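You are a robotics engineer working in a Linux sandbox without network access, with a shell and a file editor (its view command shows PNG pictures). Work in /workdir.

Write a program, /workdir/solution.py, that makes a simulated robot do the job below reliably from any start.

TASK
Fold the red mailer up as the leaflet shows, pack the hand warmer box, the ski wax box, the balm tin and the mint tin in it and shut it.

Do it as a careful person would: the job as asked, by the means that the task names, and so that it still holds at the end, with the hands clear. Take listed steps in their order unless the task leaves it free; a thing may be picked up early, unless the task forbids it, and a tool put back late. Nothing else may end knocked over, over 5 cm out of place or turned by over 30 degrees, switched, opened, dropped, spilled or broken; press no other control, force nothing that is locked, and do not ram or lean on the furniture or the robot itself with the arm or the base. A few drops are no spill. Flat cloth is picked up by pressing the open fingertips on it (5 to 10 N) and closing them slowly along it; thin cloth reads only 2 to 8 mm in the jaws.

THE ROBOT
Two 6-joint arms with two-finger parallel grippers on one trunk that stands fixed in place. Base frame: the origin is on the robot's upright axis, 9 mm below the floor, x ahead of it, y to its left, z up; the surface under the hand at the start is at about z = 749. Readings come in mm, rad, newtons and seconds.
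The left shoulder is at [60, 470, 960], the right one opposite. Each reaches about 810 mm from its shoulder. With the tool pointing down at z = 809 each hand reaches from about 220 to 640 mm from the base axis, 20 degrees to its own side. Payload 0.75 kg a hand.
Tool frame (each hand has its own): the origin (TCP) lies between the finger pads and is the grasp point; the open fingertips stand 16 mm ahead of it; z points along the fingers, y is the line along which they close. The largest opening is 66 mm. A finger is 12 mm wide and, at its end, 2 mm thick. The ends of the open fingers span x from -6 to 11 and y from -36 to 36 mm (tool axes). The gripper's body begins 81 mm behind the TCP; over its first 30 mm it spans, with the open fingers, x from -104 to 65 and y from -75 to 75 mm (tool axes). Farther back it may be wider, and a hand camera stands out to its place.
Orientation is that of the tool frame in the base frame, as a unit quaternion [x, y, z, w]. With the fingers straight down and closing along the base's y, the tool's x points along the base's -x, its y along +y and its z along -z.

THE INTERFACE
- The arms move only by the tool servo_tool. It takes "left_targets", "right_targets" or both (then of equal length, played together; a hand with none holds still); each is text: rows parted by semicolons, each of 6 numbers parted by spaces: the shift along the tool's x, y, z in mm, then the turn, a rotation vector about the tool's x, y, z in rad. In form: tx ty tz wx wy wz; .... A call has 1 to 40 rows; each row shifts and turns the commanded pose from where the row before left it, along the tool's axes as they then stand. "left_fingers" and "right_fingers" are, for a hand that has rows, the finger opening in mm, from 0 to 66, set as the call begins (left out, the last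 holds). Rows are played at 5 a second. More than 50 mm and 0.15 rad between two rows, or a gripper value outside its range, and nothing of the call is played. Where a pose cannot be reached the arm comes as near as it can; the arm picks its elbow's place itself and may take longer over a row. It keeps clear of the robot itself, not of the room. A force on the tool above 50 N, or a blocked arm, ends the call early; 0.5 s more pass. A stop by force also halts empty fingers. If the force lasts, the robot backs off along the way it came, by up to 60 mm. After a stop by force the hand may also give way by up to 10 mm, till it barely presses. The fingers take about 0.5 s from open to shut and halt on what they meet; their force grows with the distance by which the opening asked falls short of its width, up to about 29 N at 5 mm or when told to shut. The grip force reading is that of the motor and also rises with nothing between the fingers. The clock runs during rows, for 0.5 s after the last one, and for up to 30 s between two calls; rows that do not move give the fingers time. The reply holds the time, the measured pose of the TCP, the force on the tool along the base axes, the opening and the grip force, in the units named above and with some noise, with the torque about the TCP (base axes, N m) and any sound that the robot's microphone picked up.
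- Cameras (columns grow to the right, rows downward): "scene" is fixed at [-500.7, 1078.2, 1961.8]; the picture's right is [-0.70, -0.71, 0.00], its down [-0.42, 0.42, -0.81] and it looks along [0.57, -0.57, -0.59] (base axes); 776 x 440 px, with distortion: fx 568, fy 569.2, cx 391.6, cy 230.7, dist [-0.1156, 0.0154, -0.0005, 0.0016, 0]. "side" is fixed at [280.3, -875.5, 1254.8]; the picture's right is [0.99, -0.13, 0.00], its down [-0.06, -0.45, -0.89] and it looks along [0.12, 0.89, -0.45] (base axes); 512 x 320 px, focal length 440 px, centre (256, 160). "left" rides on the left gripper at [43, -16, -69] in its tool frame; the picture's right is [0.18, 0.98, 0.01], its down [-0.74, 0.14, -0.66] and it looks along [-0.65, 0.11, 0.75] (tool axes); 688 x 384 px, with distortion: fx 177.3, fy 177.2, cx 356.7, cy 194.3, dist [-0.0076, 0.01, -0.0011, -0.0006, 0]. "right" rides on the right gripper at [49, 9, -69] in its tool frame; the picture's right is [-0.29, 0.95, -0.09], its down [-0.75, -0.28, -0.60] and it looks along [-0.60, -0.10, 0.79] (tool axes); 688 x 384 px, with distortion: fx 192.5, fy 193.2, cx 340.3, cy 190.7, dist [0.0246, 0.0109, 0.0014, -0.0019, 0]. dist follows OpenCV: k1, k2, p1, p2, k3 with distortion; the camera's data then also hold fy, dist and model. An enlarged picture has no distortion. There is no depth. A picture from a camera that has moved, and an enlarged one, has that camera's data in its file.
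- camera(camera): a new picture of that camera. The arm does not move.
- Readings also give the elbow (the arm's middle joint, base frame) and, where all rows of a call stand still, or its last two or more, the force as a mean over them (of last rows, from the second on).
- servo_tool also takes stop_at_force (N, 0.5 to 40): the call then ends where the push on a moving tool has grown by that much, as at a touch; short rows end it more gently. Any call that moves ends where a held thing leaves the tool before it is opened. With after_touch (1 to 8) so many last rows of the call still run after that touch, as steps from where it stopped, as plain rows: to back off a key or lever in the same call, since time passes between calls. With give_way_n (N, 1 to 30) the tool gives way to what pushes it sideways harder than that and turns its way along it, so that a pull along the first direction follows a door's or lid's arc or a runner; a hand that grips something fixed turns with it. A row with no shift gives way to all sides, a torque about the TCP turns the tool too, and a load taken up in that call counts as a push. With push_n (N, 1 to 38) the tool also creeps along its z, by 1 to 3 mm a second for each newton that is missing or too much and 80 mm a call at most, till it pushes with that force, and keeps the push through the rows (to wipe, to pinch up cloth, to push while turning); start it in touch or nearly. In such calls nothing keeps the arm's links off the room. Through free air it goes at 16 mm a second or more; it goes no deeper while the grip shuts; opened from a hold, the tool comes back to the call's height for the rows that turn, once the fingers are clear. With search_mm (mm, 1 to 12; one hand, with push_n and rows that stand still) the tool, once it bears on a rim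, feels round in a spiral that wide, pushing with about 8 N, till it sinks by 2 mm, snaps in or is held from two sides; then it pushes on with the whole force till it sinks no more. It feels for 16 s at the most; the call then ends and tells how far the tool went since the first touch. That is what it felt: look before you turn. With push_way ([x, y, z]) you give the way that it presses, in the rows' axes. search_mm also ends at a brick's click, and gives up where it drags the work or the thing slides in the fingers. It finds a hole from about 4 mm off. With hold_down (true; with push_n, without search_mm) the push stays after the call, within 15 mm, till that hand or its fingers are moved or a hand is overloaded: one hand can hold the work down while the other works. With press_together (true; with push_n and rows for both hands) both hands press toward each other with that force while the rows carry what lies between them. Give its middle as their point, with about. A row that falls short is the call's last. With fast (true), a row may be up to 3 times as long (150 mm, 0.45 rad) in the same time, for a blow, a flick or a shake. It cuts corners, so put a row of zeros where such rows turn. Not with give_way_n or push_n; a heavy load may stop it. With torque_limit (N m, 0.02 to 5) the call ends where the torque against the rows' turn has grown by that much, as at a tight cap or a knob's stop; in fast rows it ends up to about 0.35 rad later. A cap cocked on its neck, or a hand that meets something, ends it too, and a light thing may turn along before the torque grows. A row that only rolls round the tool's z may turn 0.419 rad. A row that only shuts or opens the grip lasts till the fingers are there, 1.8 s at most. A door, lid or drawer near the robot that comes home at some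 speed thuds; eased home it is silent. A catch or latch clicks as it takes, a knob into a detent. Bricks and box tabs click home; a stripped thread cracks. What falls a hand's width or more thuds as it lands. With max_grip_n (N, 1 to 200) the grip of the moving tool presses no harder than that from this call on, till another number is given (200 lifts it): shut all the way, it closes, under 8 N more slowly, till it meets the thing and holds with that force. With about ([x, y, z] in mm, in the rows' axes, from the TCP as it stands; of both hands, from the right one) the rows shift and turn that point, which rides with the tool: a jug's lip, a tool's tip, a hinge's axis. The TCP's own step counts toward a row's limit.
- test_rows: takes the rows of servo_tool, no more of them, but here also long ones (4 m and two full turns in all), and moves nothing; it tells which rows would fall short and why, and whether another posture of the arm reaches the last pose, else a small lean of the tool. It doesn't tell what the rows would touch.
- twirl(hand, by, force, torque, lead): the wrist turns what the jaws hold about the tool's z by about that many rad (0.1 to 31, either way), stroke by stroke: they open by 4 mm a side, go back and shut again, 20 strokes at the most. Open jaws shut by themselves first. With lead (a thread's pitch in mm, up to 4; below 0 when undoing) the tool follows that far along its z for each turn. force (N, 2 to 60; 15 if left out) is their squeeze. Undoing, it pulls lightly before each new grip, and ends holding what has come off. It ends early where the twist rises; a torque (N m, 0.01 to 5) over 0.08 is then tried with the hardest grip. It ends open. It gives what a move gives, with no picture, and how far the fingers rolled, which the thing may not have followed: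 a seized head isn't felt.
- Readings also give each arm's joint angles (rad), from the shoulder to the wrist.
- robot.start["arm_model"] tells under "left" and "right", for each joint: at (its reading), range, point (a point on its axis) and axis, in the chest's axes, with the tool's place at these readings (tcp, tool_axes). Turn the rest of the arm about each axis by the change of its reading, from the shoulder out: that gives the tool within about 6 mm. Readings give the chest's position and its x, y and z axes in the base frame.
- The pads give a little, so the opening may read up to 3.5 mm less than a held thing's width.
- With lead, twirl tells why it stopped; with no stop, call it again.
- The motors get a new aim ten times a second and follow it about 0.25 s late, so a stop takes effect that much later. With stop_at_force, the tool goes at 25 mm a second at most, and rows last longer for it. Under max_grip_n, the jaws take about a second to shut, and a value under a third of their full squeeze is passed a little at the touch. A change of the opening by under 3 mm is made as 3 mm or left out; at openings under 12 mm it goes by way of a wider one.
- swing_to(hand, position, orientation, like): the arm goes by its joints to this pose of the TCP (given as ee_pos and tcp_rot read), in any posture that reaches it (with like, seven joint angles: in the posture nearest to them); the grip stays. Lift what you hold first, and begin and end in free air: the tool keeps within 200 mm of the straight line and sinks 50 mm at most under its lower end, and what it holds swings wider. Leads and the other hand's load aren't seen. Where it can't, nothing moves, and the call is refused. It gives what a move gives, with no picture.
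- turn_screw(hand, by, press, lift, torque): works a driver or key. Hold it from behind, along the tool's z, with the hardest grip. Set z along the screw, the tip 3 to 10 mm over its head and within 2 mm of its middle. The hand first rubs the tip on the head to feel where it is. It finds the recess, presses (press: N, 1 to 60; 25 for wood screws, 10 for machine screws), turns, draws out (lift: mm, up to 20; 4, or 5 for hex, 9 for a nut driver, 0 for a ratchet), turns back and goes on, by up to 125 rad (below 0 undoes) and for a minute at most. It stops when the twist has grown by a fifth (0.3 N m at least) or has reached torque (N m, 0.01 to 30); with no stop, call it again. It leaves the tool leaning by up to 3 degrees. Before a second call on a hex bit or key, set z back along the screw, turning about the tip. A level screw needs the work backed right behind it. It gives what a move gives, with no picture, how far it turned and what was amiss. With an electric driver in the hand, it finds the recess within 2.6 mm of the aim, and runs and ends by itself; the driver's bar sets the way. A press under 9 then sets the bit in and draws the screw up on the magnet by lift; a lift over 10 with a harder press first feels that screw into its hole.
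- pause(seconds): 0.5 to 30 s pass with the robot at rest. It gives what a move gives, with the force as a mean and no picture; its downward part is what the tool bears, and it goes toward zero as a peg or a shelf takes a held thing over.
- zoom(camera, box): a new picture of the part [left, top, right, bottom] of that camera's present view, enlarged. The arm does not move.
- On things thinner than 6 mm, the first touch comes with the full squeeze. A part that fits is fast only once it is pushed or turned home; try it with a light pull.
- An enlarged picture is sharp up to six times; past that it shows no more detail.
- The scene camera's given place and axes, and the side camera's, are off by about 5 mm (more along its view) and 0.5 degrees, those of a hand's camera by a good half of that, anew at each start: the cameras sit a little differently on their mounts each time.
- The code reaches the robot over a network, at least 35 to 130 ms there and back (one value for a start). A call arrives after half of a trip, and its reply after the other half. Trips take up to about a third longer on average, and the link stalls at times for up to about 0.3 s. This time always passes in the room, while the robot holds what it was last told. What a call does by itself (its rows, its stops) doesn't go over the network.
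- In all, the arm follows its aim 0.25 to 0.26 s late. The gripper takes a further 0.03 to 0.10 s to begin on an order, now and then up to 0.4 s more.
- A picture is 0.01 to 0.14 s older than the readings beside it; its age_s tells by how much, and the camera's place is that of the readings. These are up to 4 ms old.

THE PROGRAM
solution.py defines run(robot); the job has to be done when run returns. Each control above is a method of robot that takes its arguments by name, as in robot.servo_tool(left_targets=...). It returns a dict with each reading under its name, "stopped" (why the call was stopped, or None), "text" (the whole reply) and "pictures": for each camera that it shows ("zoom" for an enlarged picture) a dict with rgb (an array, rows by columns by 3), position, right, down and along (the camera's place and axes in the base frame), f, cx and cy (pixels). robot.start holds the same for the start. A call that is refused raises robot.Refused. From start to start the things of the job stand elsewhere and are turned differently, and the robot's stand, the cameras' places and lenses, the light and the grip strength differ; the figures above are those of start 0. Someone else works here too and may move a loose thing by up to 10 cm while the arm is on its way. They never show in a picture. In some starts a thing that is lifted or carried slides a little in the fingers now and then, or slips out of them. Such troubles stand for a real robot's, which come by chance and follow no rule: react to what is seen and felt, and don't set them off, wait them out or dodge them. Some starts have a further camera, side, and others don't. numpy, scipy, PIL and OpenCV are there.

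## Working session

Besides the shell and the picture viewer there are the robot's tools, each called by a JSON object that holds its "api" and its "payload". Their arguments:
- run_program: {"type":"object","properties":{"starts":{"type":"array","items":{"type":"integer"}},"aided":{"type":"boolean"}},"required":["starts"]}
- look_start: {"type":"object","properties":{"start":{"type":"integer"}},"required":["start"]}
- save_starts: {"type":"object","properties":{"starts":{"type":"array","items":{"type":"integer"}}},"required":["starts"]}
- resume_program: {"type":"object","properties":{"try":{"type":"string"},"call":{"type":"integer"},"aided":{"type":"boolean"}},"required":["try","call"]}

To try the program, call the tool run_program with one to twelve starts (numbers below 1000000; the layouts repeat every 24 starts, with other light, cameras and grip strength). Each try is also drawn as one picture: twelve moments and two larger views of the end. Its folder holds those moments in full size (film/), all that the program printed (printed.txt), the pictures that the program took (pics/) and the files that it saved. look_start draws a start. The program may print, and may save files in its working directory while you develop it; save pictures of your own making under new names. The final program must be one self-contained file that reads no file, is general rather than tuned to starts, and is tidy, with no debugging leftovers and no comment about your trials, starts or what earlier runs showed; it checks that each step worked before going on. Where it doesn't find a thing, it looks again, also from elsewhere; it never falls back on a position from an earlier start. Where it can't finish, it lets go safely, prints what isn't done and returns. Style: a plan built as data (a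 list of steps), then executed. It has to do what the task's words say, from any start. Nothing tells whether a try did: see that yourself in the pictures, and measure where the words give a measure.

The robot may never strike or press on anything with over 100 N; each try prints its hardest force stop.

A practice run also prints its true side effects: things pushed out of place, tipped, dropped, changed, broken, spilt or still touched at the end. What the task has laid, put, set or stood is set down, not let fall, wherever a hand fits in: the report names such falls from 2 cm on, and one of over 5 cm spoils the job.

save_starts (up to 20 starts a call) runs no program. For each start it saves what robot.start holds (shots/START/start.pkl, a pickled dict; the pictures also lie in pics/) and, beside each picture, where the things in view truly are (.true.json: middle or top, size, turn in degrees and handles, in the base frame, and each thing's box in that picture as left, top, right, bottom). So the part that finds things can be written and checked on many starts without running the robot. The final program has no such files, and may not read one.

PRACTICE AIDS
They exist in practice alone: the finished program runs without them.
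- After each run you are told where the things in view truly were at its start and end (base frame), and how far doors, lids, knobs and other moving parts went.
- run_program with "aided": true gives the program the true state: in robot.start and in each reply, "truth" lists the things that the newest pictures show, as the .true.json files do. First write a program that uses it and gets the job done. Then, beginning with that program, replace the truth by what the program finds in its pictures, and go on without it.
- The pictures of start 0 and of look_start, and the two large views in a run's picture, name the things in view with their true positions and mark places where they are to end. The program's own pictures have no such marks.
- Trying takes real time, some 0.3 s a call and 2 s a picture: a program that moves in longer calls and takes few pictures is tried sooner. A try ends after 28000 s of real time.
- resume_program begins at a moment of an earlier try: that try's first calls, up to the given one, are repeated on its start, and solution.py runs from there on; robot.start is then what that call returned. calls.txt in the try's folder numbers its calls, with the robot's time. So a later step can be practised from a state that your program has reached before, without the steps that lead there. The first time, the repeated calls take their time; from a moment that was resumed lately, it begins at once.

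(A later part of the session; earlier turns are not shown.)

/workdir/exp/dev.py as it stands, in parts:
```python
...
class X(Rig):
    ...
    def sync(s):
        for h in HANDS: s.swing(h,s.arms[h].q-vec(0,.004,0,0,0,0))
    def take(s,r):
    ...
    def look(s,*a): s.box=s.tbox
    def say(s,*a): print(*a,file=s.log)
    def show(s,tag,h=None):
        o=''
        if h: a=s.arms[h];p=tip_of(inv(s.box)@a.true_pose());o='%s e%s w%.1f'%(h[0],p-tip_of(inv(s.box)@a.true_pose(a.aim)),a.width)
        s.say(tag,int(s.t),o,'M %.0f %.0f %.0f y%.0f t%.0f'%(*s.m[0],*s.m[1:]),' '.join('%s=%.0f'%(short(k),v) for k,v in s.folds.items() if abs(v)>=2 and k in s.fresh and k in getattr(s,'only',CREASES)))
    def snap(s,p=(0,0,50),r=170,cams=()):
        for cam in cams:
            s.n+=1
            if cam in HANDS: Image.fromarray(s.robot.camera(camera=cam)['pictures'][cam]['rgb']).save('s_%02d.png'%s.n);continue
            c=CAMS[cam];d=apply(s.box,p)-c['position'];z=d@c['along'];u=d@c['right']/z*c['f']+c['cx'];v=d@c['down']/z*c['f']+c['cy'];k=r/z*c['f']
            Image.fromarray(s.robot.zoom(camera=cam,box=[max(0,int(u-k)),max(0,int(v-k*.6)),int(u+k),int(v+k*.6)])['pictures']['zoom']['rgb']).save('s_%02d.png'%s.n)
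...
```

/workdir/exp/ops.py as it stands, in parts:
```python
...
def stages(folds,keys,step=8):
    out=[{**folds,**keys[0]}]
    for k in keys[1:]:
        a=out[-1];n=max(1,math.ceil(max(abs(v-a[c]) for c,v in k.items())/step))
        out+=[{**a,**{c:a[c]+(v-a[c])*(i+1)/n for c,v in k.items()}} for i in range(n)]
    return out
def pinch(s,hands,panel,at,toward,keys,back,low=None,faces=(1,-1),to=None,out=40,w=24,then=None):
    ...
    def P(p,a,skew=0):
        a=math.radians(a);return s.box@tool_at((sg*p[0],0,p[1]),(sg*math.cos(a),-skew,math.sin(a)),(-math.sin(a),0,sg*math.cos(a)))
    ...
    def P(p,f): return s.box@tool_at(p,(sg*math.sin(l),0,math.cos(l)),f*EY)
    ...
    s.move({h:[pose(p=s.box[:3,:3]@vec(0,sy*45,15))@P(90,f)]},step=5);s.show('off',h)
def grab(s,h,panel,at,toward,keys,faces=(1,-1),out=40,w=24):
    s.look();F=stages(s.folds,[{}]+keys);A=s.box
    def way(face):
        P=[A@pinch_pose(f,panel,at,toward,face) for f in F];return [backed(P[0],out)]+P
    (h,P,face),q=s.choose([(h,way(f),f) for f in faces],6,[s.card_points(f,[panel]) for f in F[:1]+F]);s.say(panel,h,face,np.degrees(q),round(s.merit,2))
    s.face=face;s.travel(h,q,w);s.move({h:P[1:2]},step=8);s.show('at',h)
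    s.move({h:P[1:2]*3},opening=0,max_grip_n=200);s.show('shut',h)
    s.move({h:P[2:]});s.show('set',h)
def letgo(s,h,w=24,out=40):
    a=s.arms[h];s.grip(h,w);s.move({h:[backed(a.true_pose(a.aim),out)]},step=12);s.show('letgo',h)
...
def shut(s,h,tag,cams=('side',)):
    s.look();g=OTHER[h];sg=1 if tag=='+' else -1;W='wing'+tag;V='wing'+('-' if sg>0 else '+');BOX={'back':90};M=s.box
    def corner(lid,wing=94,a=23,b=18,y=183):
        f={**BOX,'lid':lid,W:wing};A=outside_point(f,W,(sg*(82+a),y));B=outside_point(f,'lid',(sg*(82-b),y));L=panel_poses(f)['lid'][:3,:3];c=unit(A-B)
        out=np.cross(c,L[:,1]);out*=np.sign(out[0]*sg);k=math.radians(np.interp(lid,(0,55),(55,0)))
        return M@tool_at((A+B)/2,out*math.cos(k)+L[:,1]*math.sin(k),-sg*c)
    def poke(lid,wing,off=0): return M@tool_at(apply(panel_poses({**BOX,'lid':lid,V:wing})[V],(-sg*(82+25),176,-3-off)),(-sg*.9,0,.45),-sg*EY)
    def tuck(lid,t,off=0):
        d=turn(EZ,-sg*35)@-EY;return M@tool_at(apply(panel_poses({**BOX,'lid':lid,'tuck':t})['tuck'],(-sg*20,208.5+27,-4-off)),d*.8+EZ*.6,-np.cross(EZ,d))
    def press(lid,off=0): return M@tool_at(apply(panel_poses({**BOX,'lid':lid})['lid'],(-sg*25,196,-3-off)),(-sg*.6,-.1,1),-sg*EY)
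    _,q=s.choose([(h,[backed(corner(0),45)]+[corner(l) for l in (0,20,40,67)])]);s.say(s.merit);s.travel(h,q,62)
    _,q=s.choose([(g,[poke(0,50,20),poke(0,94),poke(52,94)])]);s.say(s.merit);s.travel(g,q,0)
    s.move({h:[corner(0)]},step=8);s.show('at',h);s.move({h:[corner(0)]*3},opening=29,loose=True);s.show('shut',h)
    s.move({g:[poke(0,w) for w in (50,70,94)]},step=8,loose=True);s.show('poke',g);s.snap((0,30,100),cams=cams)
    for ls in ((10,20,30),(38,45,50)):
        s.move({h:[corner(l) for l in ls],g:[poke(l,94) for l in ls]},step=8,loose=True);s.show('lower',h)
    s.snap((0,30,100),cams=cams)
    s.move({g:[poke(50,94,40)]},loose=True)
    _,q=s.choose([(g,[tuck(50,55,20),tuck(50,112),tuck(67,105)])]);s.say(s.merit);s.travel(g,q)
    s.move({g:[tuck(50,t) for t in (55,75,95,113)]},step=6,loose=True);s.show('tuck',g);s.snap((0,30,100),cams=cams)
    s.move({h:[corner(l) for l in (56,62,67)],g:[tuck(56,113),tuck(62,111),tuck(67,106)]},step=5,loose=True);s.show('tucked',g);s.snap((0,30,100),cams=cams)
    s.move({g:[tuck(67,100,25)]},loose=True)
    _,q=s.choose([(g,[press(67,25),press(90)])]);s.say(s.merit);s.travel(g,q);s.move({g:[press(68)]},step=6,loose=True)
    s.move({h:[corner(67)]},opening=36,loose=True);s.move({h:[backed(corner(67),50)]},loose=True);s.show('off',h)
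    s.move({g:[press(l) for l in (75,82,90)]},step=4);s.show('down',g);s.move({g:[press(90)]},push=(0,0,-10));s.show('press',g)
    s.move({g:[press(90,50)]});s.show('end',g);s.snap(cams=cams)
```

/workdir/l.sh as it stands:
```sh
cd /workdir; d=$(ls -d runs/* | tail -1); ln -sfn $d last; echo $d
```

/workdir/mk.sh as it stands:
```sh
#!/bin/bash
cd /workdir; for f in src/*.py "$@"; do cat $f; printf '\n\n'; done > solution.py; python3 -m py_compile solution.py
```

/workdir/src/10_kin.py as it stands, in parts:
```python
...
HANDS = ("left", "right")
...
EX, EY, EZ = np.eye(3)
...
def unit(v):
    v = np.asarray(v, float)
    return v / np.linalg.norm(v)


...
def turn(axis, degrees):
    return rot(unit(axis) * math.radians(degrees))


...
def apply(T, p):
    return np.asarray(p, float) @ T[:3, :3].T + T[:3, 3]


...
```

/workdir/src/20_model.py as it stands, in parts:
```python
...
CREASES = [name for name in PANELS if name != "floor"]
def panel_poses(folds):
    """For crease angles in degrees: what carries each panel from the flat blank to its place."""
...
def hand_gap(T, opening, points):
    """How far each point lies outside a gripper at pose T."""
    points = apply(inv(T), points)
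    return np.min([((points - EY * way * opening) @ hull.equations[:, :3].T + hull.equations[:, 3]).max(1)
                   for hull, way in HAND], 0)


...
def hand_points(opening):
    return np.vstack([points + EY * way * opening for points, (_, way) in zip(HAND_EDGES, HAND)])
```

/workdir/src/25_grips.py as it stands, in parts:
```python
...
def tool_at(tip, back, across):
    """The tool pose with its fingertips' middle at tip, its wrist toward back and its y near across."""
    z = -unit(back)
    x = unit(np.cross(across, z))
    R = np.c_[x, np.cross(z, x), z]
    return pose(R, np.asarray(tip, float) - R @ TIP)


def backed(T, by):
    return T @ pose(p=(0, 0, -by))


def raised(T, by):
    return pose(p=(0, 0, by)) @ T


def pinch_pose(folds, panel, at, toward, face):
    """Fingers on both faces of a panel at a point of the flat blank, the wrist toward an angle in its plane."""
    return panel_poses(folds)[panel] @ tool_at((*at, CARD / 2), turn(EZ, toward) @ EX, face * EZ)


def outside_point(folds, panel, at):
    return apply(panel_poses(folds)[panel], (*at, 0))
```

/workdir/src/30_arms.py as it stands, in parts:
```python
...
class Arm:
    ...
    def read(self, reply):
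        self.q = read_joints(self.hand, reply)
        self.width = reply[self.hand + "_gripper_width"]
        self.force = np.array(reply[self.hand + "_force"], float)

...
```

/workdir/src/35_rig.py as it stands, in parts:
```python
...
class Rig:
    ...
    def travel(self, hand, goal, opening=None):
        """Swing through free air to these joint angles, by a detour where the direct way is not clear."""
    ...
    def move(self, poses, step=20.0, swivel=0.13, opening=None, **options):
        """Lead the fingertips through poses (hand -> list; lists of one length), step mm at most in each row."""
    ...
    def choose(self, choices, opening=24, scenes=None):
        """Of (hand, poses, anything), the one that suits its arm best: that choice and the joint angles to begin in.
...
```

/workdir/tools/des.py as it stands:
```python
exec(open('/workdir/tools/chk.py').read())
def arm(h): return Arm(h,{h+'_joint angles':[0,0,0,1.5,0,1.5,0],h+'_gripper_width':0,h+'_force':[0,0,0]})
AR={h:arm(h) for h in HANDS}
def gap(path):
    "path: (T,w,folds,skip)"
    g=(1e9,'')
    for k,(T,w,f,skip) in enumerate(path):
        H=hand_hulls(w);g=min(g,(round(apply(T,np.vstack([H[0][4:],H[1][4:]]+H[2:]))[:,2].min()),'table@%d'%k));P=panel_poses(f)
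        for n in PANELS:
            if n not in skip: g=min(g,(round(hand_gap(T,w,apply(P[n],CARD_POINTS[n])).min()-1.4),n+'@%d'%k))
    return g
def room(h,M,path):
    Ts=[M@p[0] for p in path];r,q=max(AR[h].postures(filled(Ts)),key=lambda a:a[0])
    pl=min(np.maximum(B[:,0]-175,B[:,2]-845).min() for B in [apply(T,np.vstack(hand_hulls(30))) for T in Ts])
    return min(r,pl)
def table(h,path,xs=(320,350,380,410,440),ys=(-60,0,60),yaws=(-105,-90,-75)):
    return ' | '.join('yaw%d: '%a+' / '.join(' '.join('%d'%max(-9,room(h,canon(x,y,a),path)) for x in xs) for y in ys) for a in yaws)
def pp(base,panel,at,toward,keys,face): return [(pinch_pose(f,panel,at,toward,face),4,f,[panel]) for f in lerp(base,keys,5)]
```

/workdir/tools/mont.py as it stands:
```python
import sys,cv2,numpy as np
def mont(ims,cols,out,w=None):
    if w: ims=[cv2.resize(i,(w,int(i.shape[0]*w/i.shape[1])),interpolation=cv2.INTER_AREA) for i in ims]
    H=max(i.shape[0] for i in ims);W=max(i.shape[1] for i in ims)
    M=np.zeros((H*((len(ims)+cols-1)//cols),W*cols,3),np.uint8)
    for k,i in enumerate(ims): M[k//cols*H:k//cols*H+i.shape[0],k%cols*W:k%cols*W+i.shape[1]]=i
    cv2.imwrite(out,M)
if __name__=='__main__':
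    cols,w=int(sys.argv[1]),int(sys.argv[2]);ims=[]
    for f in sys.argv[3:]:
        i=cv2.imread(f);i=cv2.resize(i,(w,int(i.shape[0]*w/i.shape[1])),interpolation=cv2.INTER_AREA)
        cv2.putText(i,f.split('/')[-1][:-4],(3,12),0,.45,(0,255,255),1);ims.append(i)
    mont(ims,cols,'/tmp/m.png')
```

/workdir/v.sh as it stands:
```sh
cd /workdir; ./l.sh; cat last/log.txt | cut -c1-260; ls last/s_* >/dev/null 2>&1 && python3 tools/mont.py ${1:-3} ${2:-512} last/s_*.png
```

{"api": "resume_program", "payload": {"try": "048_start14", "call": 418, "aided": true}}

```text
start 14: the program ran to its end; ended at 949 s after 29 calls; force stops 0; side effects: none; picture: runs/049_start14/film.png
truly, at the start (base frame, mm): red mailer middle [357.0, 6.0, 735.0], turned -93.0 degrees; hand warmer box middle [453.0, -316.0, 741.0], turned -24.0 degrees; red mailer inside top [361.0, 6.0, 736.0], turned -93.0 degrees; ski wax box middle [340.0, -300.0, 742.0], turned 87.0 degrees; balm tin middle [326.0, 293.0, 742.0], turned -116.0 degrees; mint tin middle [445.0, 304.0, 742.0], turned -64.0 degrees; red mailer left wall top middle [364.0, 161.0, 735.0], turned to -0.0 degrees (shut 90.0, open 0.0); red mailer left outer wall middle [363.0, 128.0, 735.0], turned to -0.0 degrees (shut 90.0, open 0.0); red mailer left inner wall middle [366.0, 192.0, 735.0], turned to -0.0 degrees (shut 90.0, open 0.0); red mailer left back ear middle [441.0, 115.0, 735.0], turned to 0.0 degrees (shut 90.0, open 0.0); red mailer left front ear middle [283.0, 122.0, 735.0], turned to -0.0 degrees (shut 90.0, open 0.0); red mailer left lid wing middle [521.0, 102.0, 735.0], turned to 0.0 degrees (shut 90.0, open 0.0); red mailer back wall middle [438.0, 2.0, 735.0], turned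 to -0.0 degrees (shut 90.0, open 0.0); red mailer front wall middle [277.0, 10.0, 735.0], turned to 0.0 degrees (shut 90.0, open 0.0); red mailer lid middle [516.0, -1.0, 735.0], turned to -0.0 degrees (shut 90.0, open 0.0); red mailer right front ear middle [273.0, -103.0, 735.0], turned to -0.0 degrees (shut 90.0, open 0.0)
truly, at the end (base frame, mm): red mailer middle [502.0, 56.0, 735.0], turned -19.0 degrees; hand warmer box middle [473.0, 63.0, 744.0], turned -109.0 degrees; red mailer inside top [504.0, 60.0, 736.0], turned -19.0 degrees; ski wax box middle [533.0, 41.0, 745.0], turned -109.0 degrees; balm tin middle [470.0, 64.0, 761.0], turned 70.0 degrees; mint tin middle [531.0, 41.0, 763.0], turned -110.0 degrees; red mailer left lid wing middle [421.0, 137.0, 843.0], turned to -0.9 degrees (shut 90.0, open 0.0); red mailer left wall top middle [417.0, 85.0, 793.0], turned to 79.6 degrees (shut 90.0, open 0.0); red mailer tuck flap middle [512.0, 84.0, 908.0], turned to 51.4 degrees (shut 90.0, open 0.0); red mailer lid middle [519.0, 104.0, 843.0], turned to 0.4 degrees (shut 90.0, open 0.0); red mailer left outer wall middle [414.0, 86.0, 764.0], turned to 89.6 degrees (shut 90.0, open 0.0); red mailer left inner wall middle [421.0, 84.0, 766.0], turned to 99.5 degrees (shut 90.0, open 0.0); red mailer back wall middle [519.0, 105.0, 764.0], turned to 90.3 degrees (shut 90.0, open 0.0); red mailer right lid wing middle [616.0, 71.0, 843.0], turned to 0.1 degrees (shut 90.0, open 0.0); red mailer front wall middle [486.0, 7.0, 763.0], turned to 89.4 degrees (shut 90.0, open 0.0); red mailer right back ear middle [597.0, 55.0, 762.0], turned to 89.4 degrees (shut 90.0, open 0.0)
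truly, parts that move: red mailer left wall top turns from 90 (shut) to 0 (open) degrees: -0 at the start, -0 to 79.8 on the way, 79.6 at the end; red mailer left outer wall turns from 90 (shut) to 0 (open) degrees: -0 at the start, -0 to 89.7 on the way, 89.6 at the end; red mailer left inner wall turns from 90 (shut) to 0 (open) degrees: -0 at the start, -0 to 100.7 on the way, 99.5 at the end; red mailer left back ear turns from 90 (shut) to 0 (open) degrees: 0 at the start, 0 to 89.5 on the way, 89.5 at the end; red mailer left front ear turns from 90 (shut) to 0 (open) degrees: -0 at the start, -0 to -0 on the way, -0 at the end; red mailer left lid wing turns from 90 (shut) to 0 (open) degrees: 0 at the start, -4.7 to 5.3 on the way, -0.9 at the end; red mailer back wall turns from 90 (shut) to 0 (open) degrees: -0 at the start, -0 to 91.3 on the way, 90.3 at the end; red mailer front wall turns from 90 (shut) to 0 (open) degrees: 0 at the start, 0 to 89.4 on the way, 89.4 at the end
EXC no posture of the arm has room for this
```

```bash
cd /workdir && ./v.sh 3 450
```

```text
runs/049_start14
wallhold 898 l e[ 0.7 -0.9 -2.6] w8.5 M 377 45 735 y-90 t0 B=89
letgo 901 l e[ 0.5 -1.1 -1.7] w29.7 M 377 45 735 y-90 t0 B=89
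tuck left 1 [-18.5  22.4 108.9 -85.5  60.9 -54.2] 0.89
at 908 l e[ 0.9  0.3 -1.3] w23.7 M 377 45 735 y-90 t0 B=89
shut 909 l e[ 0.9  0.3 -1.3] w1.8 M 377 45 735 y-90 t0 B=89
fold 916 l e[ 0.2 -0.1 -0.3] w1.8 M 407 46 736 y-90 t1 B=91 lid=13 tuck=100
free 922 l e[-0.2 -0.1  0.1] w23.7 M 390 47 735 y-89 t0 B=91 tuck=52
wing- left -1 [-13.1  24.9 113.3  99.8 -59.  -46. ] 0.9
at 931 l e[ 0.4 -0.3 -1.6] w23.7 M 390 47 735 y-89 t0 B=91 tuck=52
shut 932 l e[ 1.3  0.9 -1.3] w1.8 M 390 46 735 y-89 t0 B=91 tuck=52
fold 939 l e[-0.1 -0.4 -2. ] w1.8 M 534 108 737 y18 t2 B=90 tuck=52 w-=5
free 946 l e[ 1.  -0.4 -1.5] w23.7 M 502 56 735 y-19 t0 B=90 tuck=51
[('run', 575), ('main', 741), ('pinch', 607), ('choose', 522)] Trouble('no posture of the arm has room for this') [array([-19.1,  -8.3, 122.1, -13.1,  63.5,   2.9]), array([ 19.3,  -8.3, 121.3,  12.5,  63.7,  -2.6])]
```

View /tmp/m.png

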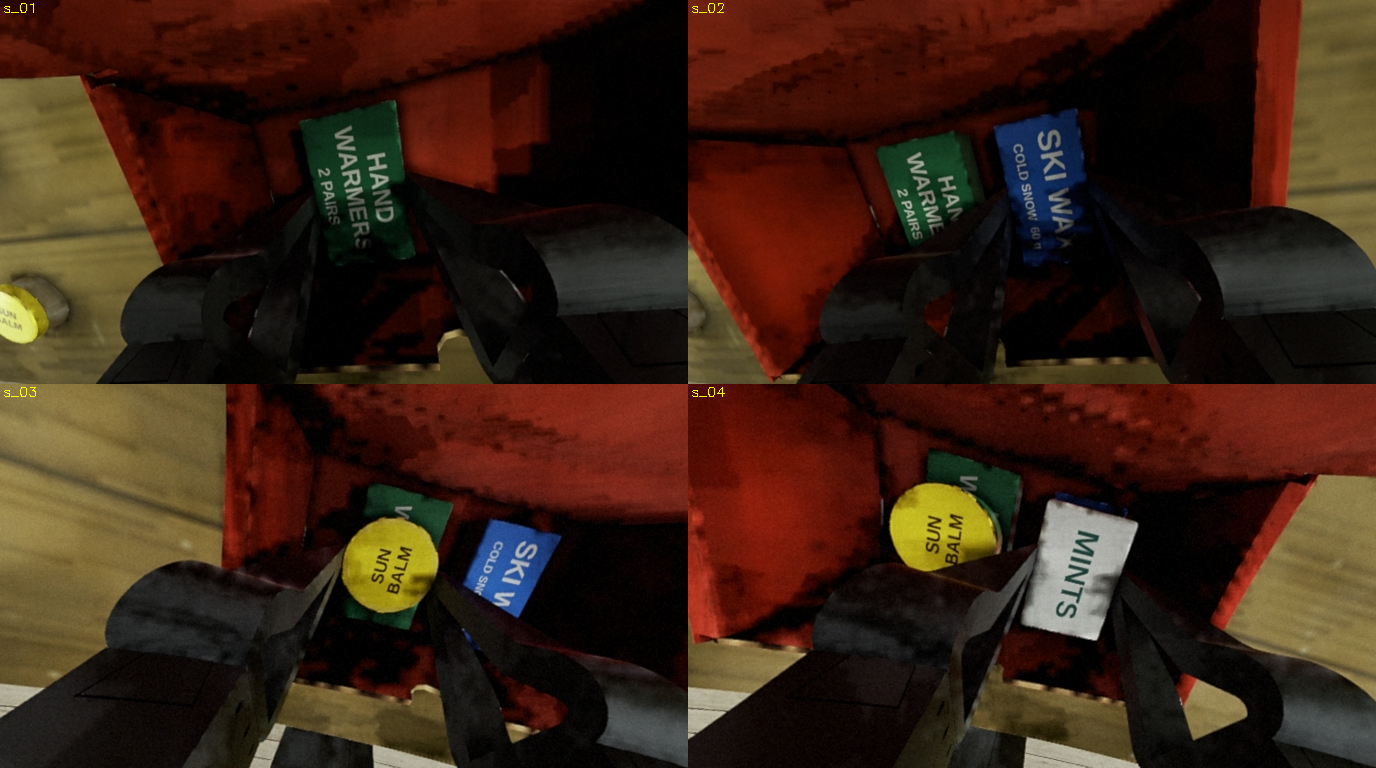

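```bash
cd /workdir && sed -i 's/ls last\/s_\* /rm -f \/tmp\/m.png; ls last\/s_* /' v.sh && python3 - <<'EOF'
t=open('exp/ops.py').read()
i=t.index("    _,q=s.choose([(g,[tuck(50,55,20)")
t=t[:i]+'''    def over(lid,t,w=None,a=24,b=24,lam=None,off=0):
        f={**BOX,'lid':lid,'tuck':t};A=outside_point(f,'tuck',(-sg*30,208.5+a));B=outside_point(f,'lid',(-sg*30,208.5-b))+EZ*off;c=unit(A-B) if lam is None else turn(EX,lam)@-EY
        w=w or np.linalg.norm(A-B);up=np.cross(c,EX);up*=np.sign(up[2])
        return lambda face:(M@tool_at(B+c*w/2,up-sg*.25*EX,face*c),w)
    t0=s.folds['tuck']
    W=[over(50,t0,off=35),over(50,t0,56)]+[over(l,t) for l,t in ((50,t0+5),(51,92),(52,104),(53,116),(60,117),(66,114),(71,106))]+[over(71,95,w,lam=20) for w in (42,54,66)]+[over(l,90,66,lam=k) for l,k in ((80,8),(90,0))]
    (_,_,face),q=s.choose([(g,[w(f)[0] for w in W],f) for f in (1,-1)]);s.say(s.merit,face);W=[w(face) for w in W];s.travel(g,q,56)
    for k,(T,w) in enumerate(W[1:]):
        s.move({g:[T]},opening=w,step=6,loose=True,max_grip_n=15);s.show('k%d'%k,g)
        if k==0: s.move({h:[corner(50)]},opening=40,loose=True);s.move({h:[backed(corner(50),60)]},loose=True);s.show('off',h)
        if k in (4,7): s.snap((0,30,100),cams=cams)
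    s.move({g:[T]*2},push=(0,0,-10));s.show('press',g)
    s.move({g:[raised(T,60)]});s.show('end',g);s.take(s.robot.pause(seconds=10));s.show('end',g);s.snap(cams=cams)
'''
open('exp/ops.py','w').write(t)
EOF
cat > exp/f12.py <<'EOF'
def main(s):
    L,R=HANDS;s.sync();s.look()
    for k in CREASES: s.folds[k]=0 if k in('lid','tuck','wing+','wing-') else 89.5
    s.only=('back','lid','tuck','wing+','wing-')
    grab(s,R,'wing+',(114,172),35,[],faces=(1,))
    pinch(s,[L],'tuck',(-58,240),158,[{},{'tuck':135}],{'tuck':78})
    grab(s,L,'wing-',(-114,172),145,[{'wing-':112},{'wing-':58}],faces=(-1,))
    s.move({R:[s.box@pinch_pose(f,'wing+',(114,172),35,1) for f in stages({'back':89.5,'wing+':0},[{},{'wing+':112},{'wing+':60}])]});s.show('w',R)
    letgo(s,L);letgo(s,R);s.snap((0,30,100),cams=('scene',))
    shut(s,L,'-',cams=('scene',))
EOF
./mk.sh exp/dev.py exp/ops.py exp/f12.py; grep -E " (89[89]|90[0-2])\." last/calls.txt; python3 tools/fake.py 380 45 -90; cut -c1-100 /tmp/fk/log.txt | grep -v ' e\['
```

```text
427 898.1 s servo_tool
428 899.1 s servo_tool
429 901.0 s servo_tool
EXC the right arm cannot follow the move
ok
wing+ right 1 [  27.1   28.   101.8   74.5   50.1 -114. ] 0.94
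tuck left -1 [-18.6  22.2 108.1  94.9 -62.7 -55.3] 0.42
wing- left -1 [-14.8  23.2 110.8 107.6 -55.7 -56.8] 0.95
[('run', 575), ('main', 745), ('move', 498)] Trouble('the right arm cannot follow the move') [array(
```

```bash
cd /workdir && python3 - <<'EOF'
t=open('exp/ops.py').read()
t=t.replace("def grab(s,h,panel,at,toward,keys,faces=(1,-1),out=40,w=24):","def grab(s,h,panel,at,toward,keys,faces=(1,-1),out=40,w=24,go=True):").replace("    s.move({h:P[2:]});s.show('set',h)","    if go: s.move({h:P[2:]});s.show('set',h)")
open('exp/ops.py','w').write(t)
EOF
sed -i "s/35,\[\],faces=(1,))/35,[{'wing+':112}],faces=(1,),go=False)/; s/'tuck':135/'tuck':128/; s/'tuck':78/'tuck':74/" exp/f12.py;./mk.sh exp/dev.py exp/ops.py exp/f12.py; python3 tools/fake.py 380 45 -90; cut -c1-100 /tmp/fk/log.txt | grep -v ' e\['
```

```text
EXC no posture of the arm has room for this
ok
wing+ right 1 [  27.1   28.   101.8 -105.5  -50.1   66. ] 0.57
tuck left -1 [-18.6  22.2 108.1  94.9 -62.7 -55.3] 0.64
wing- left -1 [-14.8  23.2 110.8 107.6 -55.7 -56.8] 0.95
0.9312283225311437
0.9450546941361146
[('run', 575), ('main', 747), ('shut', 729), ('choose', 522)] Trouble('no posture of the arm has roo
```

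```bash
cd /workdir && cat > /tmp/a.py <<'EOF'
exec(open('/workdir/tools/des.py').read())
sg=-1;BOX={k:90 for k in CREASES}
def over(lid,t,w=None,a=24,b=24,lam=None,off=0,x=30,lean=.25):
    f={**BOX,'lid':lid,'tuck':t};A=outside_point(f,'tuck',(-sg*x,208.5+a));B=outside_point(f,'lid',(-sg*x,208.5-b))+EZ*off;c=unit(A-B) if lam is None else turn(EX,lam)@-EY
    w=w or np.linalg.norm(A-B);up=np.cross(c,EX);up*=np.sign(up[2])
    return lambda face:(tool_at(B+c*w/2,up-sg*lean*EX,face*c),w,f,['lid','tuck'])
def corner(lid,wing=94,a=23,b=18,y=183):
    W='wing-';f={**BOX,'lid':lid,W:wing};A=outside_point(f,W,(sg*(82+a),y));B=outside_point(f,'lid',(sg*(82-b),y));L=panel_poses(f)['lid'][:3,:3];c=unit(A-B)
    out=np.cross(c,L[:,1]);out*=np.sign(out[0]*sg);k=math.radians(np.interp(lid,(0,55),(55,0)))
    return tool_at((A+B)/2,out*math.cos(k)+L[:,1]*math.sin(k),-sg*c)
for lean in (.25,.5,.8):
  for face in (1,-1):
    W=[over(l,t,lean=lean) for l,t in ((50,75),(53,116),(71,106))]+[over(90,90,66,lam=0,lean=lean)]
    P=[w(face) for w in W];print(lean,face,P[0][0][:3,2],gap(P),round(hand_gap(corner(50),40,apply(P[0][0],hand_points(56))).min()),table('right',P,yaws=(-90,)))
EOF
python3 /tmp/a.py
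```

```text
0.25 1 [-0.2 -0.  -1. ] (7, 'front@2') 59 yaw-90: 3 20 23 21 20 / 3 20 30 29 27 / 3 20 25 20 10
0.25 -1 [-0.2 -0.  -1. ] (7, 'front@2') 60 yaw-90: -9 -9 -9 -9 -9 / -9 -9 -9 -9 -7 / -9 -9 -9 -7 -1
0.5 1 [-0.4 -0.  -0.9] (6, 'front@2') 77 yaw-90: 1 0 -9 1 0 / 4 7 8 7 6 / 4 16 16 14 14
0.5 -1 [-0.4 -0.  -0.9] (6, 'front@2') 77 yaw-90: -9 -9 -9 0 0 / -9 -9 -9 -9 -9 / -9 -9 -9 -9 -6
0.8 1 [-0.6 -0.  -0.8] (5, 'front@2') 78 yaw-90: 3 7 9 9 10 / 0 2 1 2 4 / -2 -4 -5 -1 -2
0.8 -1 [-0.6 -0.  -0.8] (5, 'front@2') 78 yaw-90: -9 -6 2 10 11 / -9 -9 -9 0 4 / -1 -9 -5 -1 -1
```

```bash
cd /workdir && sed -i "s/t0=s.folds\['tuck'\]/t0=max(60,s.folds['tuck'])/" exp/ops.py && ./mk.sh exp/dev.py exp/ops.py exp/f12.py; python3 tools/fake.py 380 45 -90
```

```text
EXC unhashable type: 'list'
ok
```

{"api": "resume_program", "payload": {"try": "049_start14", "call": 429, "aided": true}}

```text
start 14: the program ran to its end; ended at 1001 s after 49 calls; force stops 0; side effects: post box left dust is still touched; post box right side is still touched; post box hangs over the edge; picture: runs/050_start14/film.png
truly, at the start (base frame, mm): red mailer middle [357.0, 6.0, 735.0], turned -93.0 degrees; hand warmer box middle [453.0, -316.0, 741.0], turned -24.0 degrees; red mailer inside top [361.0, 6.0, 736.0], turned -93.0 degrees; ski wax box middle [340.0, -300.0, 742.0], turned 87.0 degrees; balm tin middle [326.0, 293.0, 742.0], turned -116.0 degrees; mint tin middle [445.0, 304.0, 742.0], turned -64.0 degrees; red mailer left wall top middle [364.0, 161.0, 735.0], turned to -0.0 degrees (shut 90.0, open 0.0); red mailer left outer wall middle [363.0, 128.0, 735.0], turned to -0.0 degrees (shut 90.0, open 0.0); red mailer left inner wall middle [366.0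, 192.0, 735.0], turned to -0.0 degrees (shut 90.0, open 0.0); red mailer left back ear middle [441.0, 115.0, 735.0], turned to 0.0 degrees (shut 90.0, open 0.0); red mailer left front ear middle [283.0, 122.0, 735.0], turned to -0.0 degrees (shut 90.0, open 0.0); red mailer left lid wing middle [521.0, 102.0, 735.0], turned to 0.0 degrees (shut 90.0, open 0.0); red mailer back wall middle [438.0, 2.0, 735.0], turned to -0.0 degrees (shut 90.0, open 0.0); red mailer front wall middle [277.0, 10.0, 735.0], turned to 0.0 degrees (shut 90.0, open 0.0); red mailer lid middle [516.0, -1.0, 735.0], turned to -0.0 degrees (shut 90.0, open 0.0); red mailer right front ear middle [273.0, -103.0, 735.0], turned to -0.0 degrees (shut 90.0, open 0.0)
truly, at the end (base frame, mm): red mailer middle [283.0, 74.0, 735.0], turned -152.0 degrees; hand warmer box middle [303.0, 90.0, 744.0], turned 110.0 degrees; red mailer inside top [285.0, 70.0, 736.0], turned -152.0 degrees; ski wax box middle [237.0, 62.0, 745.0], turned 116.0 degrees; balm tin middle [305.0, 91.0, 761.0], turned -71.0 degrees; mint tin middle [233.0, 65.0, 763.0], turned 115.0 degrees; red mailer left lid wing middle [371.0, 102.0, 834.0], turned to 64.7 degrees (shut 90.0, open 0.0); red mailer left wall top middle [363.0, 116.0, 792.0], turned to 94.0 degrees (shut 90.0, open 0.0); red mailer lid middle [299.0, 43.0, 840.0], turned to 17.3 degrees (shut 90.0, open 0.0); red mailer left outer wall middle [366.0, 117.0, 764.0], turned to 89.5 degrees (shut 90.0, open 0.0); red mailer left inner wall middle [359.0, 114.0, 764.0], turned to 85.3 degrees (shut 90.0, open 0.0); red mailer left front ear middle [349.0, 142.0, 762.0], turned to 89.4 degrees (shut 90.0, open 0.0); red mailer left back ear middle [376.0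, 90.0, 762.0], turned to 89.5 degrees (shut 90.0, open 0.0); red mailer tuck flap middle [280.0, 80.0, 890.0], turned to 65.6 degrees (shut 90.0, open 0.0); red mailer back wall middle [306.0, 29.0, 764.0], turned to 91.2 degrees (shut 90.0, open 0.0); red mailer front wall middle [259.0, 120.0, 763.0], turned to 89.5 degrees (shut 90.0, open 0.0)
truly, parts that move: red mailer left wall top turns from 90 (shut) to 0 (open) degrees: -0 at the start, -0 to 96.6 on the way, 94 at the end; red mailer left outer wall turns from 90 (shut) to 0 (open) degrees: -0 at the start, -0 to 89.7 on the way, 89.5 at the end; red mailer left inner wall turns from 90 (shut) to 0 (open) degrees: -0 at the start, -0 to 100.7 on the way, 85.3 at the end; red mailer left back ear turns from 90 (shut) to 0 (open) degrees: 0 at the start, 0 to 89.5 on the way, 89.5 at the end; red mailer left front ear turns from 90 (shut) to 0 (open) degrees: -0 at the start, -0 to 89.5 on the way, 89.4 at the end; red mailer left lid wing turns from 90 (shut) to 0 (open) degrees: 0 at the start, -1.4 to 76.1 on the way, 64.7 at the end; red mailer back wall turns from 90 (shut) to 0 (open) degrees: -0 at the start, -0 to 91.2 on the way, 91.2 at the end; red mailer front wall turns from 90 (shut) to 0 (open) degrees: 0 at the start, 0 to 89.5 on the way, 89.5 at the end
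EXC unhashable type: 'list'
```

```bash
cd /workdir && ./v.sh 3 450
```

```text
runs/050_start14
wing+ right 1 [  27.2   27.6  102.5 -105.2  -49.9   65.7] 0.06
at 909 r e[ 0.4 -0.6 -1.8] w23.7 M 377 45 735 y-90 t0 B=89
shut 910 r e[ 0.1 -0.2 -2.2] w1.8 M 377 45 735 y-90 t0 B=90
tuck left -1 [-18.9  21.5 109.3  94.4 -62.3 -54.2] 0.6
at 919 l e[ 0.7  0.6 -0.3] w23.7 M 376 45 735 y-90 t0 B=90
shut 920 l e[ 0.5  0.7 -1.8] w1.8 M 376 45 735 y-90 t0 B=90
fold 928 l e[ 0.1 -0.9  1.4] w1.8 M 377 45 735 y-89 t0 B=89 tuck=126
free 934 l e[ 1.1  0.5 -0.6] w23.7 M 376 46 735 y-89 t0 B=92 tuck=66
wing- left -1 [-15.2  20.8 115.1 104.9 -53.5 -52.6] 0.43
at 939 l e[ 0.3 -0.8 -0.3] w23.7 M 376 46 735 y-89 t0 B=92
shut 941 l e[ 0.5 -0.2  0.2] w1.8 M 374 44 735 y-88 t0 B=90
set 952 l e[0.6 0.9 0.1] w1.8 M 376 45 735 y-89 t0 B=91 tuck=66 w-=58
w 960 r e[-0.9 -0.9 -1.6] w1.8 M 377 44 735 y-88 t0 B=87 w+=61 w-=57
letgo 963 l e[-0.4  1.6 -0. ] w23.9 M 378 44 735 y-88 t0 B=89 tuck=66 w+=61 w-=53
letgo 966 r e[-0.8  2.  -0.4] w23.7 M 378 44 735 y-88 t0 tuck=66 w+=53 w-=53
0.929938005190664
0.9440531295799243
at 981 l e[ 0.4 -0.2  2.1] w61.9 M 380 43 735 y-89 t0 B=90 tuck=66 w+=53 w-=54
shut 983 l e[ 0.5 -0.4  1.3] w30.1 M 375 44 735 y-102 t0 B=90 lid=10 tuck=66 w+=53 w-=51
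poke 985 r e[-1.2 -0.8 -0.9] w0.0 M 375 44 735 y-102 t0 B=92 lid=10 tuck=66 w+=53 w-=51
lower 987 l e[ 3.2  4.6 11.3] w29.0 M 355 40 735 y-110 t0 B=90 lid=26 tuck=66 w+=51 w-=55
lower 989 l e[ 8.3 13.1 33.9] w29.0 M 333 39 735 y-122 t0 B=91 lid=27 tuck=66 w+=50 w-=55
0.9460398933594499 1
k0 1001 r e[-0.8 -0.9 -1.3] w55.9 M 283 74 735 y-152 t0 B=91 lid=17 tuck=66 w-=65
[('run', 575), ('main', 747), ('shut', 732), ('corner', 708)] TypeError("unhashable type: 'list'") [array([-25.1,  34.7, 105.7, -76.1,  64.2,   1.4]), array([ 54. ,  43.4,  62.9,  15.7,  68.3, -41.8])]
```

View /tmp/m.png

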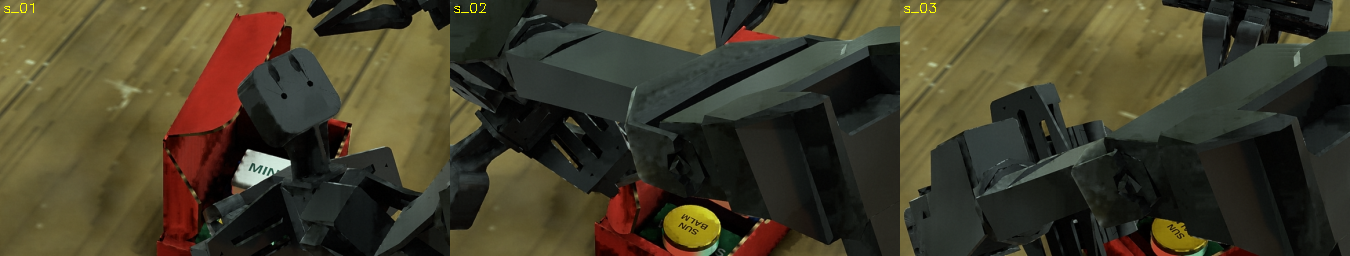

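```bash
cd /workdir; cat > /tmp/a.py <<'EOF'
exec(open('/workdir/tools/des.py').read())
B={k:90 for k in CREASES};B.update({'lid':0,'tuck':66,'wing-':0,'wing+':0})
for at in ((-114,172),(-118,168),(-120,176)):
 for psi in (45,52,58,64):
  for face in (1,-1):
    P=pp(B,'wing-',at,180-psi,[{},{'wing-':96},{'lid':46,'wing+':90}],face)
    T,w,f,k=P[-1];P=[(backed(P[0][0],35),24,*P[0][2:])]+P+[(T,12,f,k),(backed(T,30),12,f,k)]
    g=gap(P)
    if g[0]>-12: print(at,psi,face,g,gap(P[:-2]),table('left',P,xs=(380,410,440,470),ys=(0,50,100),yaws=(-90,)))
EOF
python3 /tmp/a.py
```

```text
(-114, 172) 45 -1 (0, 'table@11') (0, 'table@11') yaw-90: -9 -9 -9 2 / -9 -9 -9 0 / -9 -9 -9 -5
(-114, 172) 52 -1 (-6, 'tuck@10') (-6, 'tuck@10') yaw-90: -9 -9 -9 6 / -9 -9 -9 6 / -9 -9 -9 6
(-114, 172) 58 1 (-8, 'table@11') (-8, 'table@11') yaw-90: -9 -9 -9 -9 / -9 -9 -9 -9 / -9 -9 -9 -9
(-118, 168) 45 -1 (-6, 'table@13') (-5, 'table@11') yaw-90: -9 -9 -9 0 / -9 -9 -9 0 / -9 -9 -9 -4
(-118, 168) 52 -1 (-1, 'tuck@10') (-1, 'tuck@10') yaw-90: -9 -9 -9 6 / -9 -9 -9 6 / -9 -9 -9 6
(-118, 168) 58 -1 (-7, 'tuck@10') (-7, 'tuck@10') yaw-90: -9 -9 -3 7 / -9 -9 -3 7 / -9 -9 -3 7
(-118, 168) 64 1 (-10, 'tuck@12') (-8, 'tuck@10') yaw-90: -9 -9 -9 -9 / -9 -9 -9 -9 / -9 -9 -9 -9
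(-120, 176) 45 -1 (-2, 'table@13') (-1, 'table@11') yaw-90: -9 -9 -9 0 / -9 -9 -9 0 / -9 -9 -9 -5
(-120, 176) 52 -1 (-2, 'tuck@12') (-1, 'tuck@10') yaw-90: -9 -9 -9 -1 / -9 -9 -9 -1 / -9 -9 -9 -1
(-120, 176) 58 1 (-10, 'table@11') (-10, 'table@11') yaw-90: -9 -9 -9 -9 / -9 -9 -9 -9 / -9 -9 -9 -9
(-120, 176) 58 -1 (-7, 'tuck@10') (-7, 'tuck@10') yaw-90: -9 -9 0 1 / -9 -9 0 1 / -9 -9 0 1
(-120, 176) 64 1 (-9, 'tuck@12') (-8, 'tuck@10') yaw-90: -9 -9 -9 -9 / -9 -9 -9 -9 / -9 -9 -9 -9
(-120, 176) 64 -1 (-11, 'tuck@10') (-11, 'tuck@10') yaw-90: 4 13 19 23 / 4 13 19 21 / 4 10 12 14
```

```bash
cd /workdir; python3 - <<'EOF'
t=open('exp/ops.py').read()
i=t.index("    def corner(lid,wing=94");j=t.index("    def over(lid,t")
t=t[:i]+'''    def corner(lid,wing=96,off=0,a=27,y=181):
        f={**BOX,'lid':lid,Wg:wing};P=panel_poses(f);A=apply(P[Wg],(sg*(82+a),y,-off));L=P['lid'][:3,:3];c=L@unit((sg,0,1));out=L@unit((sg,0,-1))
        k=math.radians(np.interp(lid,(0,55),(55,0)))
        return M@tool_at(A-c*23,out*math.cos(k)+L[:,1]*math.sin(k),-sg*c)
    def poke(lid,wing,off=0): return M@tool_at(apply(panel_poses({**BOX,'lid':lid,V:wing})[V],(-sg*(82+27),181,-2.5-off)),(-sg*.9,0,.45),-sg*EY)
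    _,q=s.choose([(h,[corner(0,40,12)]+[corner(l) for l in (0,20,40,55)])]);s.say(s.merit);s.travel(h,q,46)
    _,q=s.choose([(g,[poke(0,40,15),poke(0,94),poke(52,94)])]);s.say(s.merit);s.travel(g,q,0)
    ws=(45,60,75,86,96)
    s.move({h:[corner(0,w) for w in ws],g:[poke(0,w) for w in ws]},step=6,loose=True);s.show('poke',g)
    for ls in ((10,20),(30,38),(45,50)):
        s.move({h:[corner(l) for l in ls],g:[poke(l,96) for l in ls]},step=6,loose=True);s.show('lower',h)
    s.move({h:[corner(50,88)],g:[poke(50,88)]},loose=True);s.move({g:[poke(50,88,40)]},loose=True);s.show('away',g)
'''+t[j:]
t=t.replace("W='wing'+tag;V=","Wg='wing'+tag;V=").replace("s.move({h:[corner(50)]},opening=40,loose=True);s.move({h:[backed(corner(50),60)]}","s.move({h:[backed(corner(50,85),60)]}")
open('exp/ops.py','w').write(t)
EOF
cat > exp/f13.py <<'EOF'
def main(s):
    L,R=HANDS;s.sync();s.look()
    for k in CREASES: s.folds[k]={'lid':0,'tuck':66,'wing+':53,'wing-':53}.get(k,89.5)
    s.only=('back','lid','tuck','wing+','wing-')
    shut(s,L,'-',cams=('side',))
EOF
./mk.sh exp/dev.py exp/ops.py exp/f13.py; grep -E " (96[5-7])\." last/calls.txt; python3 tools/fake.py 380 45 -90; cut -c1-100 /tmp/fk/log.txt | grep -v ' e\['
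```

```text
456 966.1 s servo_tool
457 966.2 s zoom
458 967.6 s swing_to
ok
0.9602611062771149
0.960731836067243
0.9463948686965548 1
```

{"api": "resume_program", "payload": {"try": "050_start14", "call": 456, "aided": true}}

```text
start 14: the program ran to its end; ended at 1032 s after 40 calls; force stops 0; side effects: none; picture: runs/051_start14/film.png
truly, at the start (base frame, mm): red mailer middle [357.0, 6.0, 735.0], turned -93.0 degrees; hand warmer box middle [453.0, -316.0, 741.0], turned -24.0 degrees; red mailer inside top [361.0, 6.0, 736.0], turned -93.0 degrees; ski wax box middle [340.0, -300.0, 742.0], turned 87.0 degrees; balm tin middle [326.0, 293.0, 742.0], turned -116.0 degrees; mint tin middle [445.0, 304.0, 742.0], turned -64.0 degrees; red mailer left wall top middle [364.0, 161.0, 735.0], turned to -0.0 degrees (shut 90.0, open 0.0); red mailer left outer wall middle [363.0, 128.0, 735.0], turned to -0.0 degrees (shut 90.0, open 0.0); red mailer left inner wall middle [366.0, 192.0, 735.0], turned to -0.0 degrees (shut 90.0, open 0.0); red mailer left back ear middle [441.0, 115.0, 735.0], turned to 0.0 degrees (shut 90.0, open 0.0); red mailer left front ear middle [283.0, 122.0, 735.0], turned to -0.0 degrees (shut 90.0, open 0.0); red mailer left lid wing middle [521.0, 102.0, 735.0], turned to 0.0 degrees (shut 90.0, open 0.0); red mailer back wall middle [438.0, 2.0, 735.0], turned to -0.0 degrees (shut 90.0, open 0.0); red mailer front wall middle [277.0, 10.0, 735.0], turned to 0.0 degrees (shut 90.0, open 0.0); red mailer lid middle [516.0, -1.0, 735.0], turned to -0.0 degrees (shut 90.0, open 0.0); red mailer right front ear middle [273.0, -103.0, 735.0], turned to -0.0 degrees (shut 90.0, open 0.0)
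truly, at the end (base frame, mm): red mailer middle [367.0, 53.0, 735.0], turned -47.0 degrees; hand warmer box middle [346.0, 78.0, 744.0], turned -139.0 degrees; red mailer inside top [370.0, 55.0, 736.0], turned -47.0 degrees; ski wax box middle [386.0, 22.0, 745.0], turned -139.0 degrees; balm tin middle [344.0, 80.0, 761.0], turned 40.0 degrees; mint tin middle [384.0, 23.0, 763.0], turned -140.0 degrees; red mailer left lid wing middle [328.0, 146.0, 843.0], turned to 52.6 degrees (shut 90.0, open 0.0); red mailer lid middle [405.0, 88.0, 843.0], turned to 0.5 degrees (shut 90.0, open 0.0); red mailer tuck flap middle [386.0, 71.0, 897.0], turned to 78.5 degrees (shut 90.0, open 0.0); red mailer front wall middle [329.0, 17.0, 763.0], turned to 89.5 degrees (shut 90.0, open 0.0); red mailer left wall top middle [305.0, 119.0, 793.0], turned to 79.6 degrees (shut 90.0, open 0.0); red mailer right wall top middle [429.0, -13.0, 793.0], turned to 83.0 degrees (shut 90.0, open 0.0); red mailer right lid wing middle [457.0, 7.0, 843.0], turned to 52.7 degrees (shut 90.0, open 0.0); red mailer back wall middle [405.0, 88.0, 764.0], turned to 89.7 degrees (shut 90.0, open 0.0); red mailer right front ear middle [407.0, -33.0, 762.0], turned to 89.4 degrees (shut 90.0, open 0.0); red mailer left inner wall middle [308.0, 116.0, 766.0], turned to 99.5 degrees (shut 90.0, open 0.0)
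truly, parts that move: red mailer left wall top turns from 90 (shut) to 0 (open) degrees: -0 at the start, -0 to 79.6 on the way, 79.6 at the end; red mailer left outer wall turns from 90 (shut) to 0 (open) degrees: -0 at the start, -0 to 89.6 on the way, 89.6 at the end; red mailer left inner wall turns from 90 (shut) to 0 (open) degrees: -0 at the start, -0 to 99.5 on the way, 99.5 at the end; red mailer left back ear turns from 90 (shut) to 0 (open) degrees: 0 at the start, 0 to 89.5 on the way, 89.4 at the end; red mailer left front ear turns from 90 (shut) to 0 (open) degrees: -0 at the start, -0 to -0 on the way, -0 at the end; red mailer left lid wing turns from 90 (shut) to 0 (open) degrees: 0 at the start, -0.9 to 76.3 on the way, 52.6 at the end; red mailer back wall turns from 90 (shut) to 0 (open) degrees: -0 at the start, -0 to 90.9 on the way, 89.7 at the end; red mailer front wall turns from 90 (shut) to 0 (open) degrees: 0 at the start, 0 to 89.5 on the way, 89.5 at the end
```

```bash
cd /workdir && ./v.sh 3 450
```

```text
runs/051_start14
0.9283262123058601
0.9441116777554944
poke 983 r e[ 2.4  0.8 -2.1] w0.0 M 352 43 735 y-86 t0 B=90 lid=2 tuck=66 w+=53 w-=53
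lower 985 l e[-1.6  0.1  0.3] w45.8 M 328 44 735 y-85 t0 B=91 lid=2 tuck=66 w+=53 w-=53
lower 987 l e[-0.8  1.4  0.3] w45.8 M 313 44 735 y-84 t0 B=90 lid=2 tuck=66 w+=53 w-=53
lower 989 l e[ 0.6  1.  -2.5] w45.8 M 307 47 735 y-83 t0 B=91 w+=53 w-=53
away 991 r e[-0.5  1.4 -0.1] w0.0 M 306 47 735 y-83 t0 B=91 w+=53 w-=53
0.9460783230663893 1
k0 1002 r e[-0.9  0.2  2.8] w55.9 M 348 39 735 y-54 t0 B=90 lid=2 tuck=139 w+=53 w-=53
off 1004 l e[ 0.5 -1.8 -1. ] w45.8 M 348 39 735 y-54 t0 B=90 lid=2 tuck=139 w+=53 w-=53
k1 1005 r e[-1.  -0.9  1.5] w40.7 M 367 52 735 y-47 t0 tuck=105 w+=53 w-=53
k2 1006 r e[-0.4 -0.1 -0.1] w36.6 M 367 53 735 y-47 t0 B=90 tuck=79 w+=53 w-=53
k3 1007 r e[-0.5  0.5 -0.7] w31.5 M 367 53 735 y-47 t0 B=90 tuck=78 w+=53 w-=53
k4 1008 r e[-0.8 -0.8  1. ] w27.6 M 367 53 735 y-47 t0 B=90 tuck=78 w+=53 w-=53
k5 1009 r e[0.3 0.2 1.1] w27.6 M 367 53 735 y-47 t0 B=90 tuck=78 w+=53 w-=53
k6 1011 r e[-0.4  1.3 -1.1] w27.6 M 367 53 735 y-47 t0 B=90 tuck=78 w+=53 w-=53
k7 1012 r e[ 0.1  0.7 -1.5] w31.5 M 367 53 735 y-47 t0 B=90 tuck=78 w-=53
k8 1013 r e[-0.1 -1.2 -2.5] w41.6 M 367 53 735 y-47 t0 B=90 tuck=78 w-=53
k9 1014 r e[-1.9 -0.9 -0.4] w53.6 M 367 53 735 y-47 t0 tuck=78 w-=53
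k10 1015 r e[-1.9 -0.2 -1.3] w65.5 M 367 53 735 y-47 t0 tuck=78 w-=53
k11 1016 r e[-2.1 -0.6 -1.7] w65.5 M 367 53 735 y-47 t0 tuck=78 w-=53
k12 1018 r e[-0.6 -0.2 -2.2] w65.5 M 367 53 735 y-47 t0 tuck=78 w-=53
press 1019 r e[  3.8  -3.3 -14.4] w65.5 M 367 53 735 y-47 t0 tuck=78 w-=53
end 1021 r e[ 0.4  1.1 -0.4] w65.5 M 367 53 735 y-47 t0 B=90 tuck=78 w+=53 w-=53
end 1031 r e[ 0.4  1.1 -0.4] w65.5 M 367 53 735 y-47 t0 B=90 tuck=78 w+=53 w-=53
```

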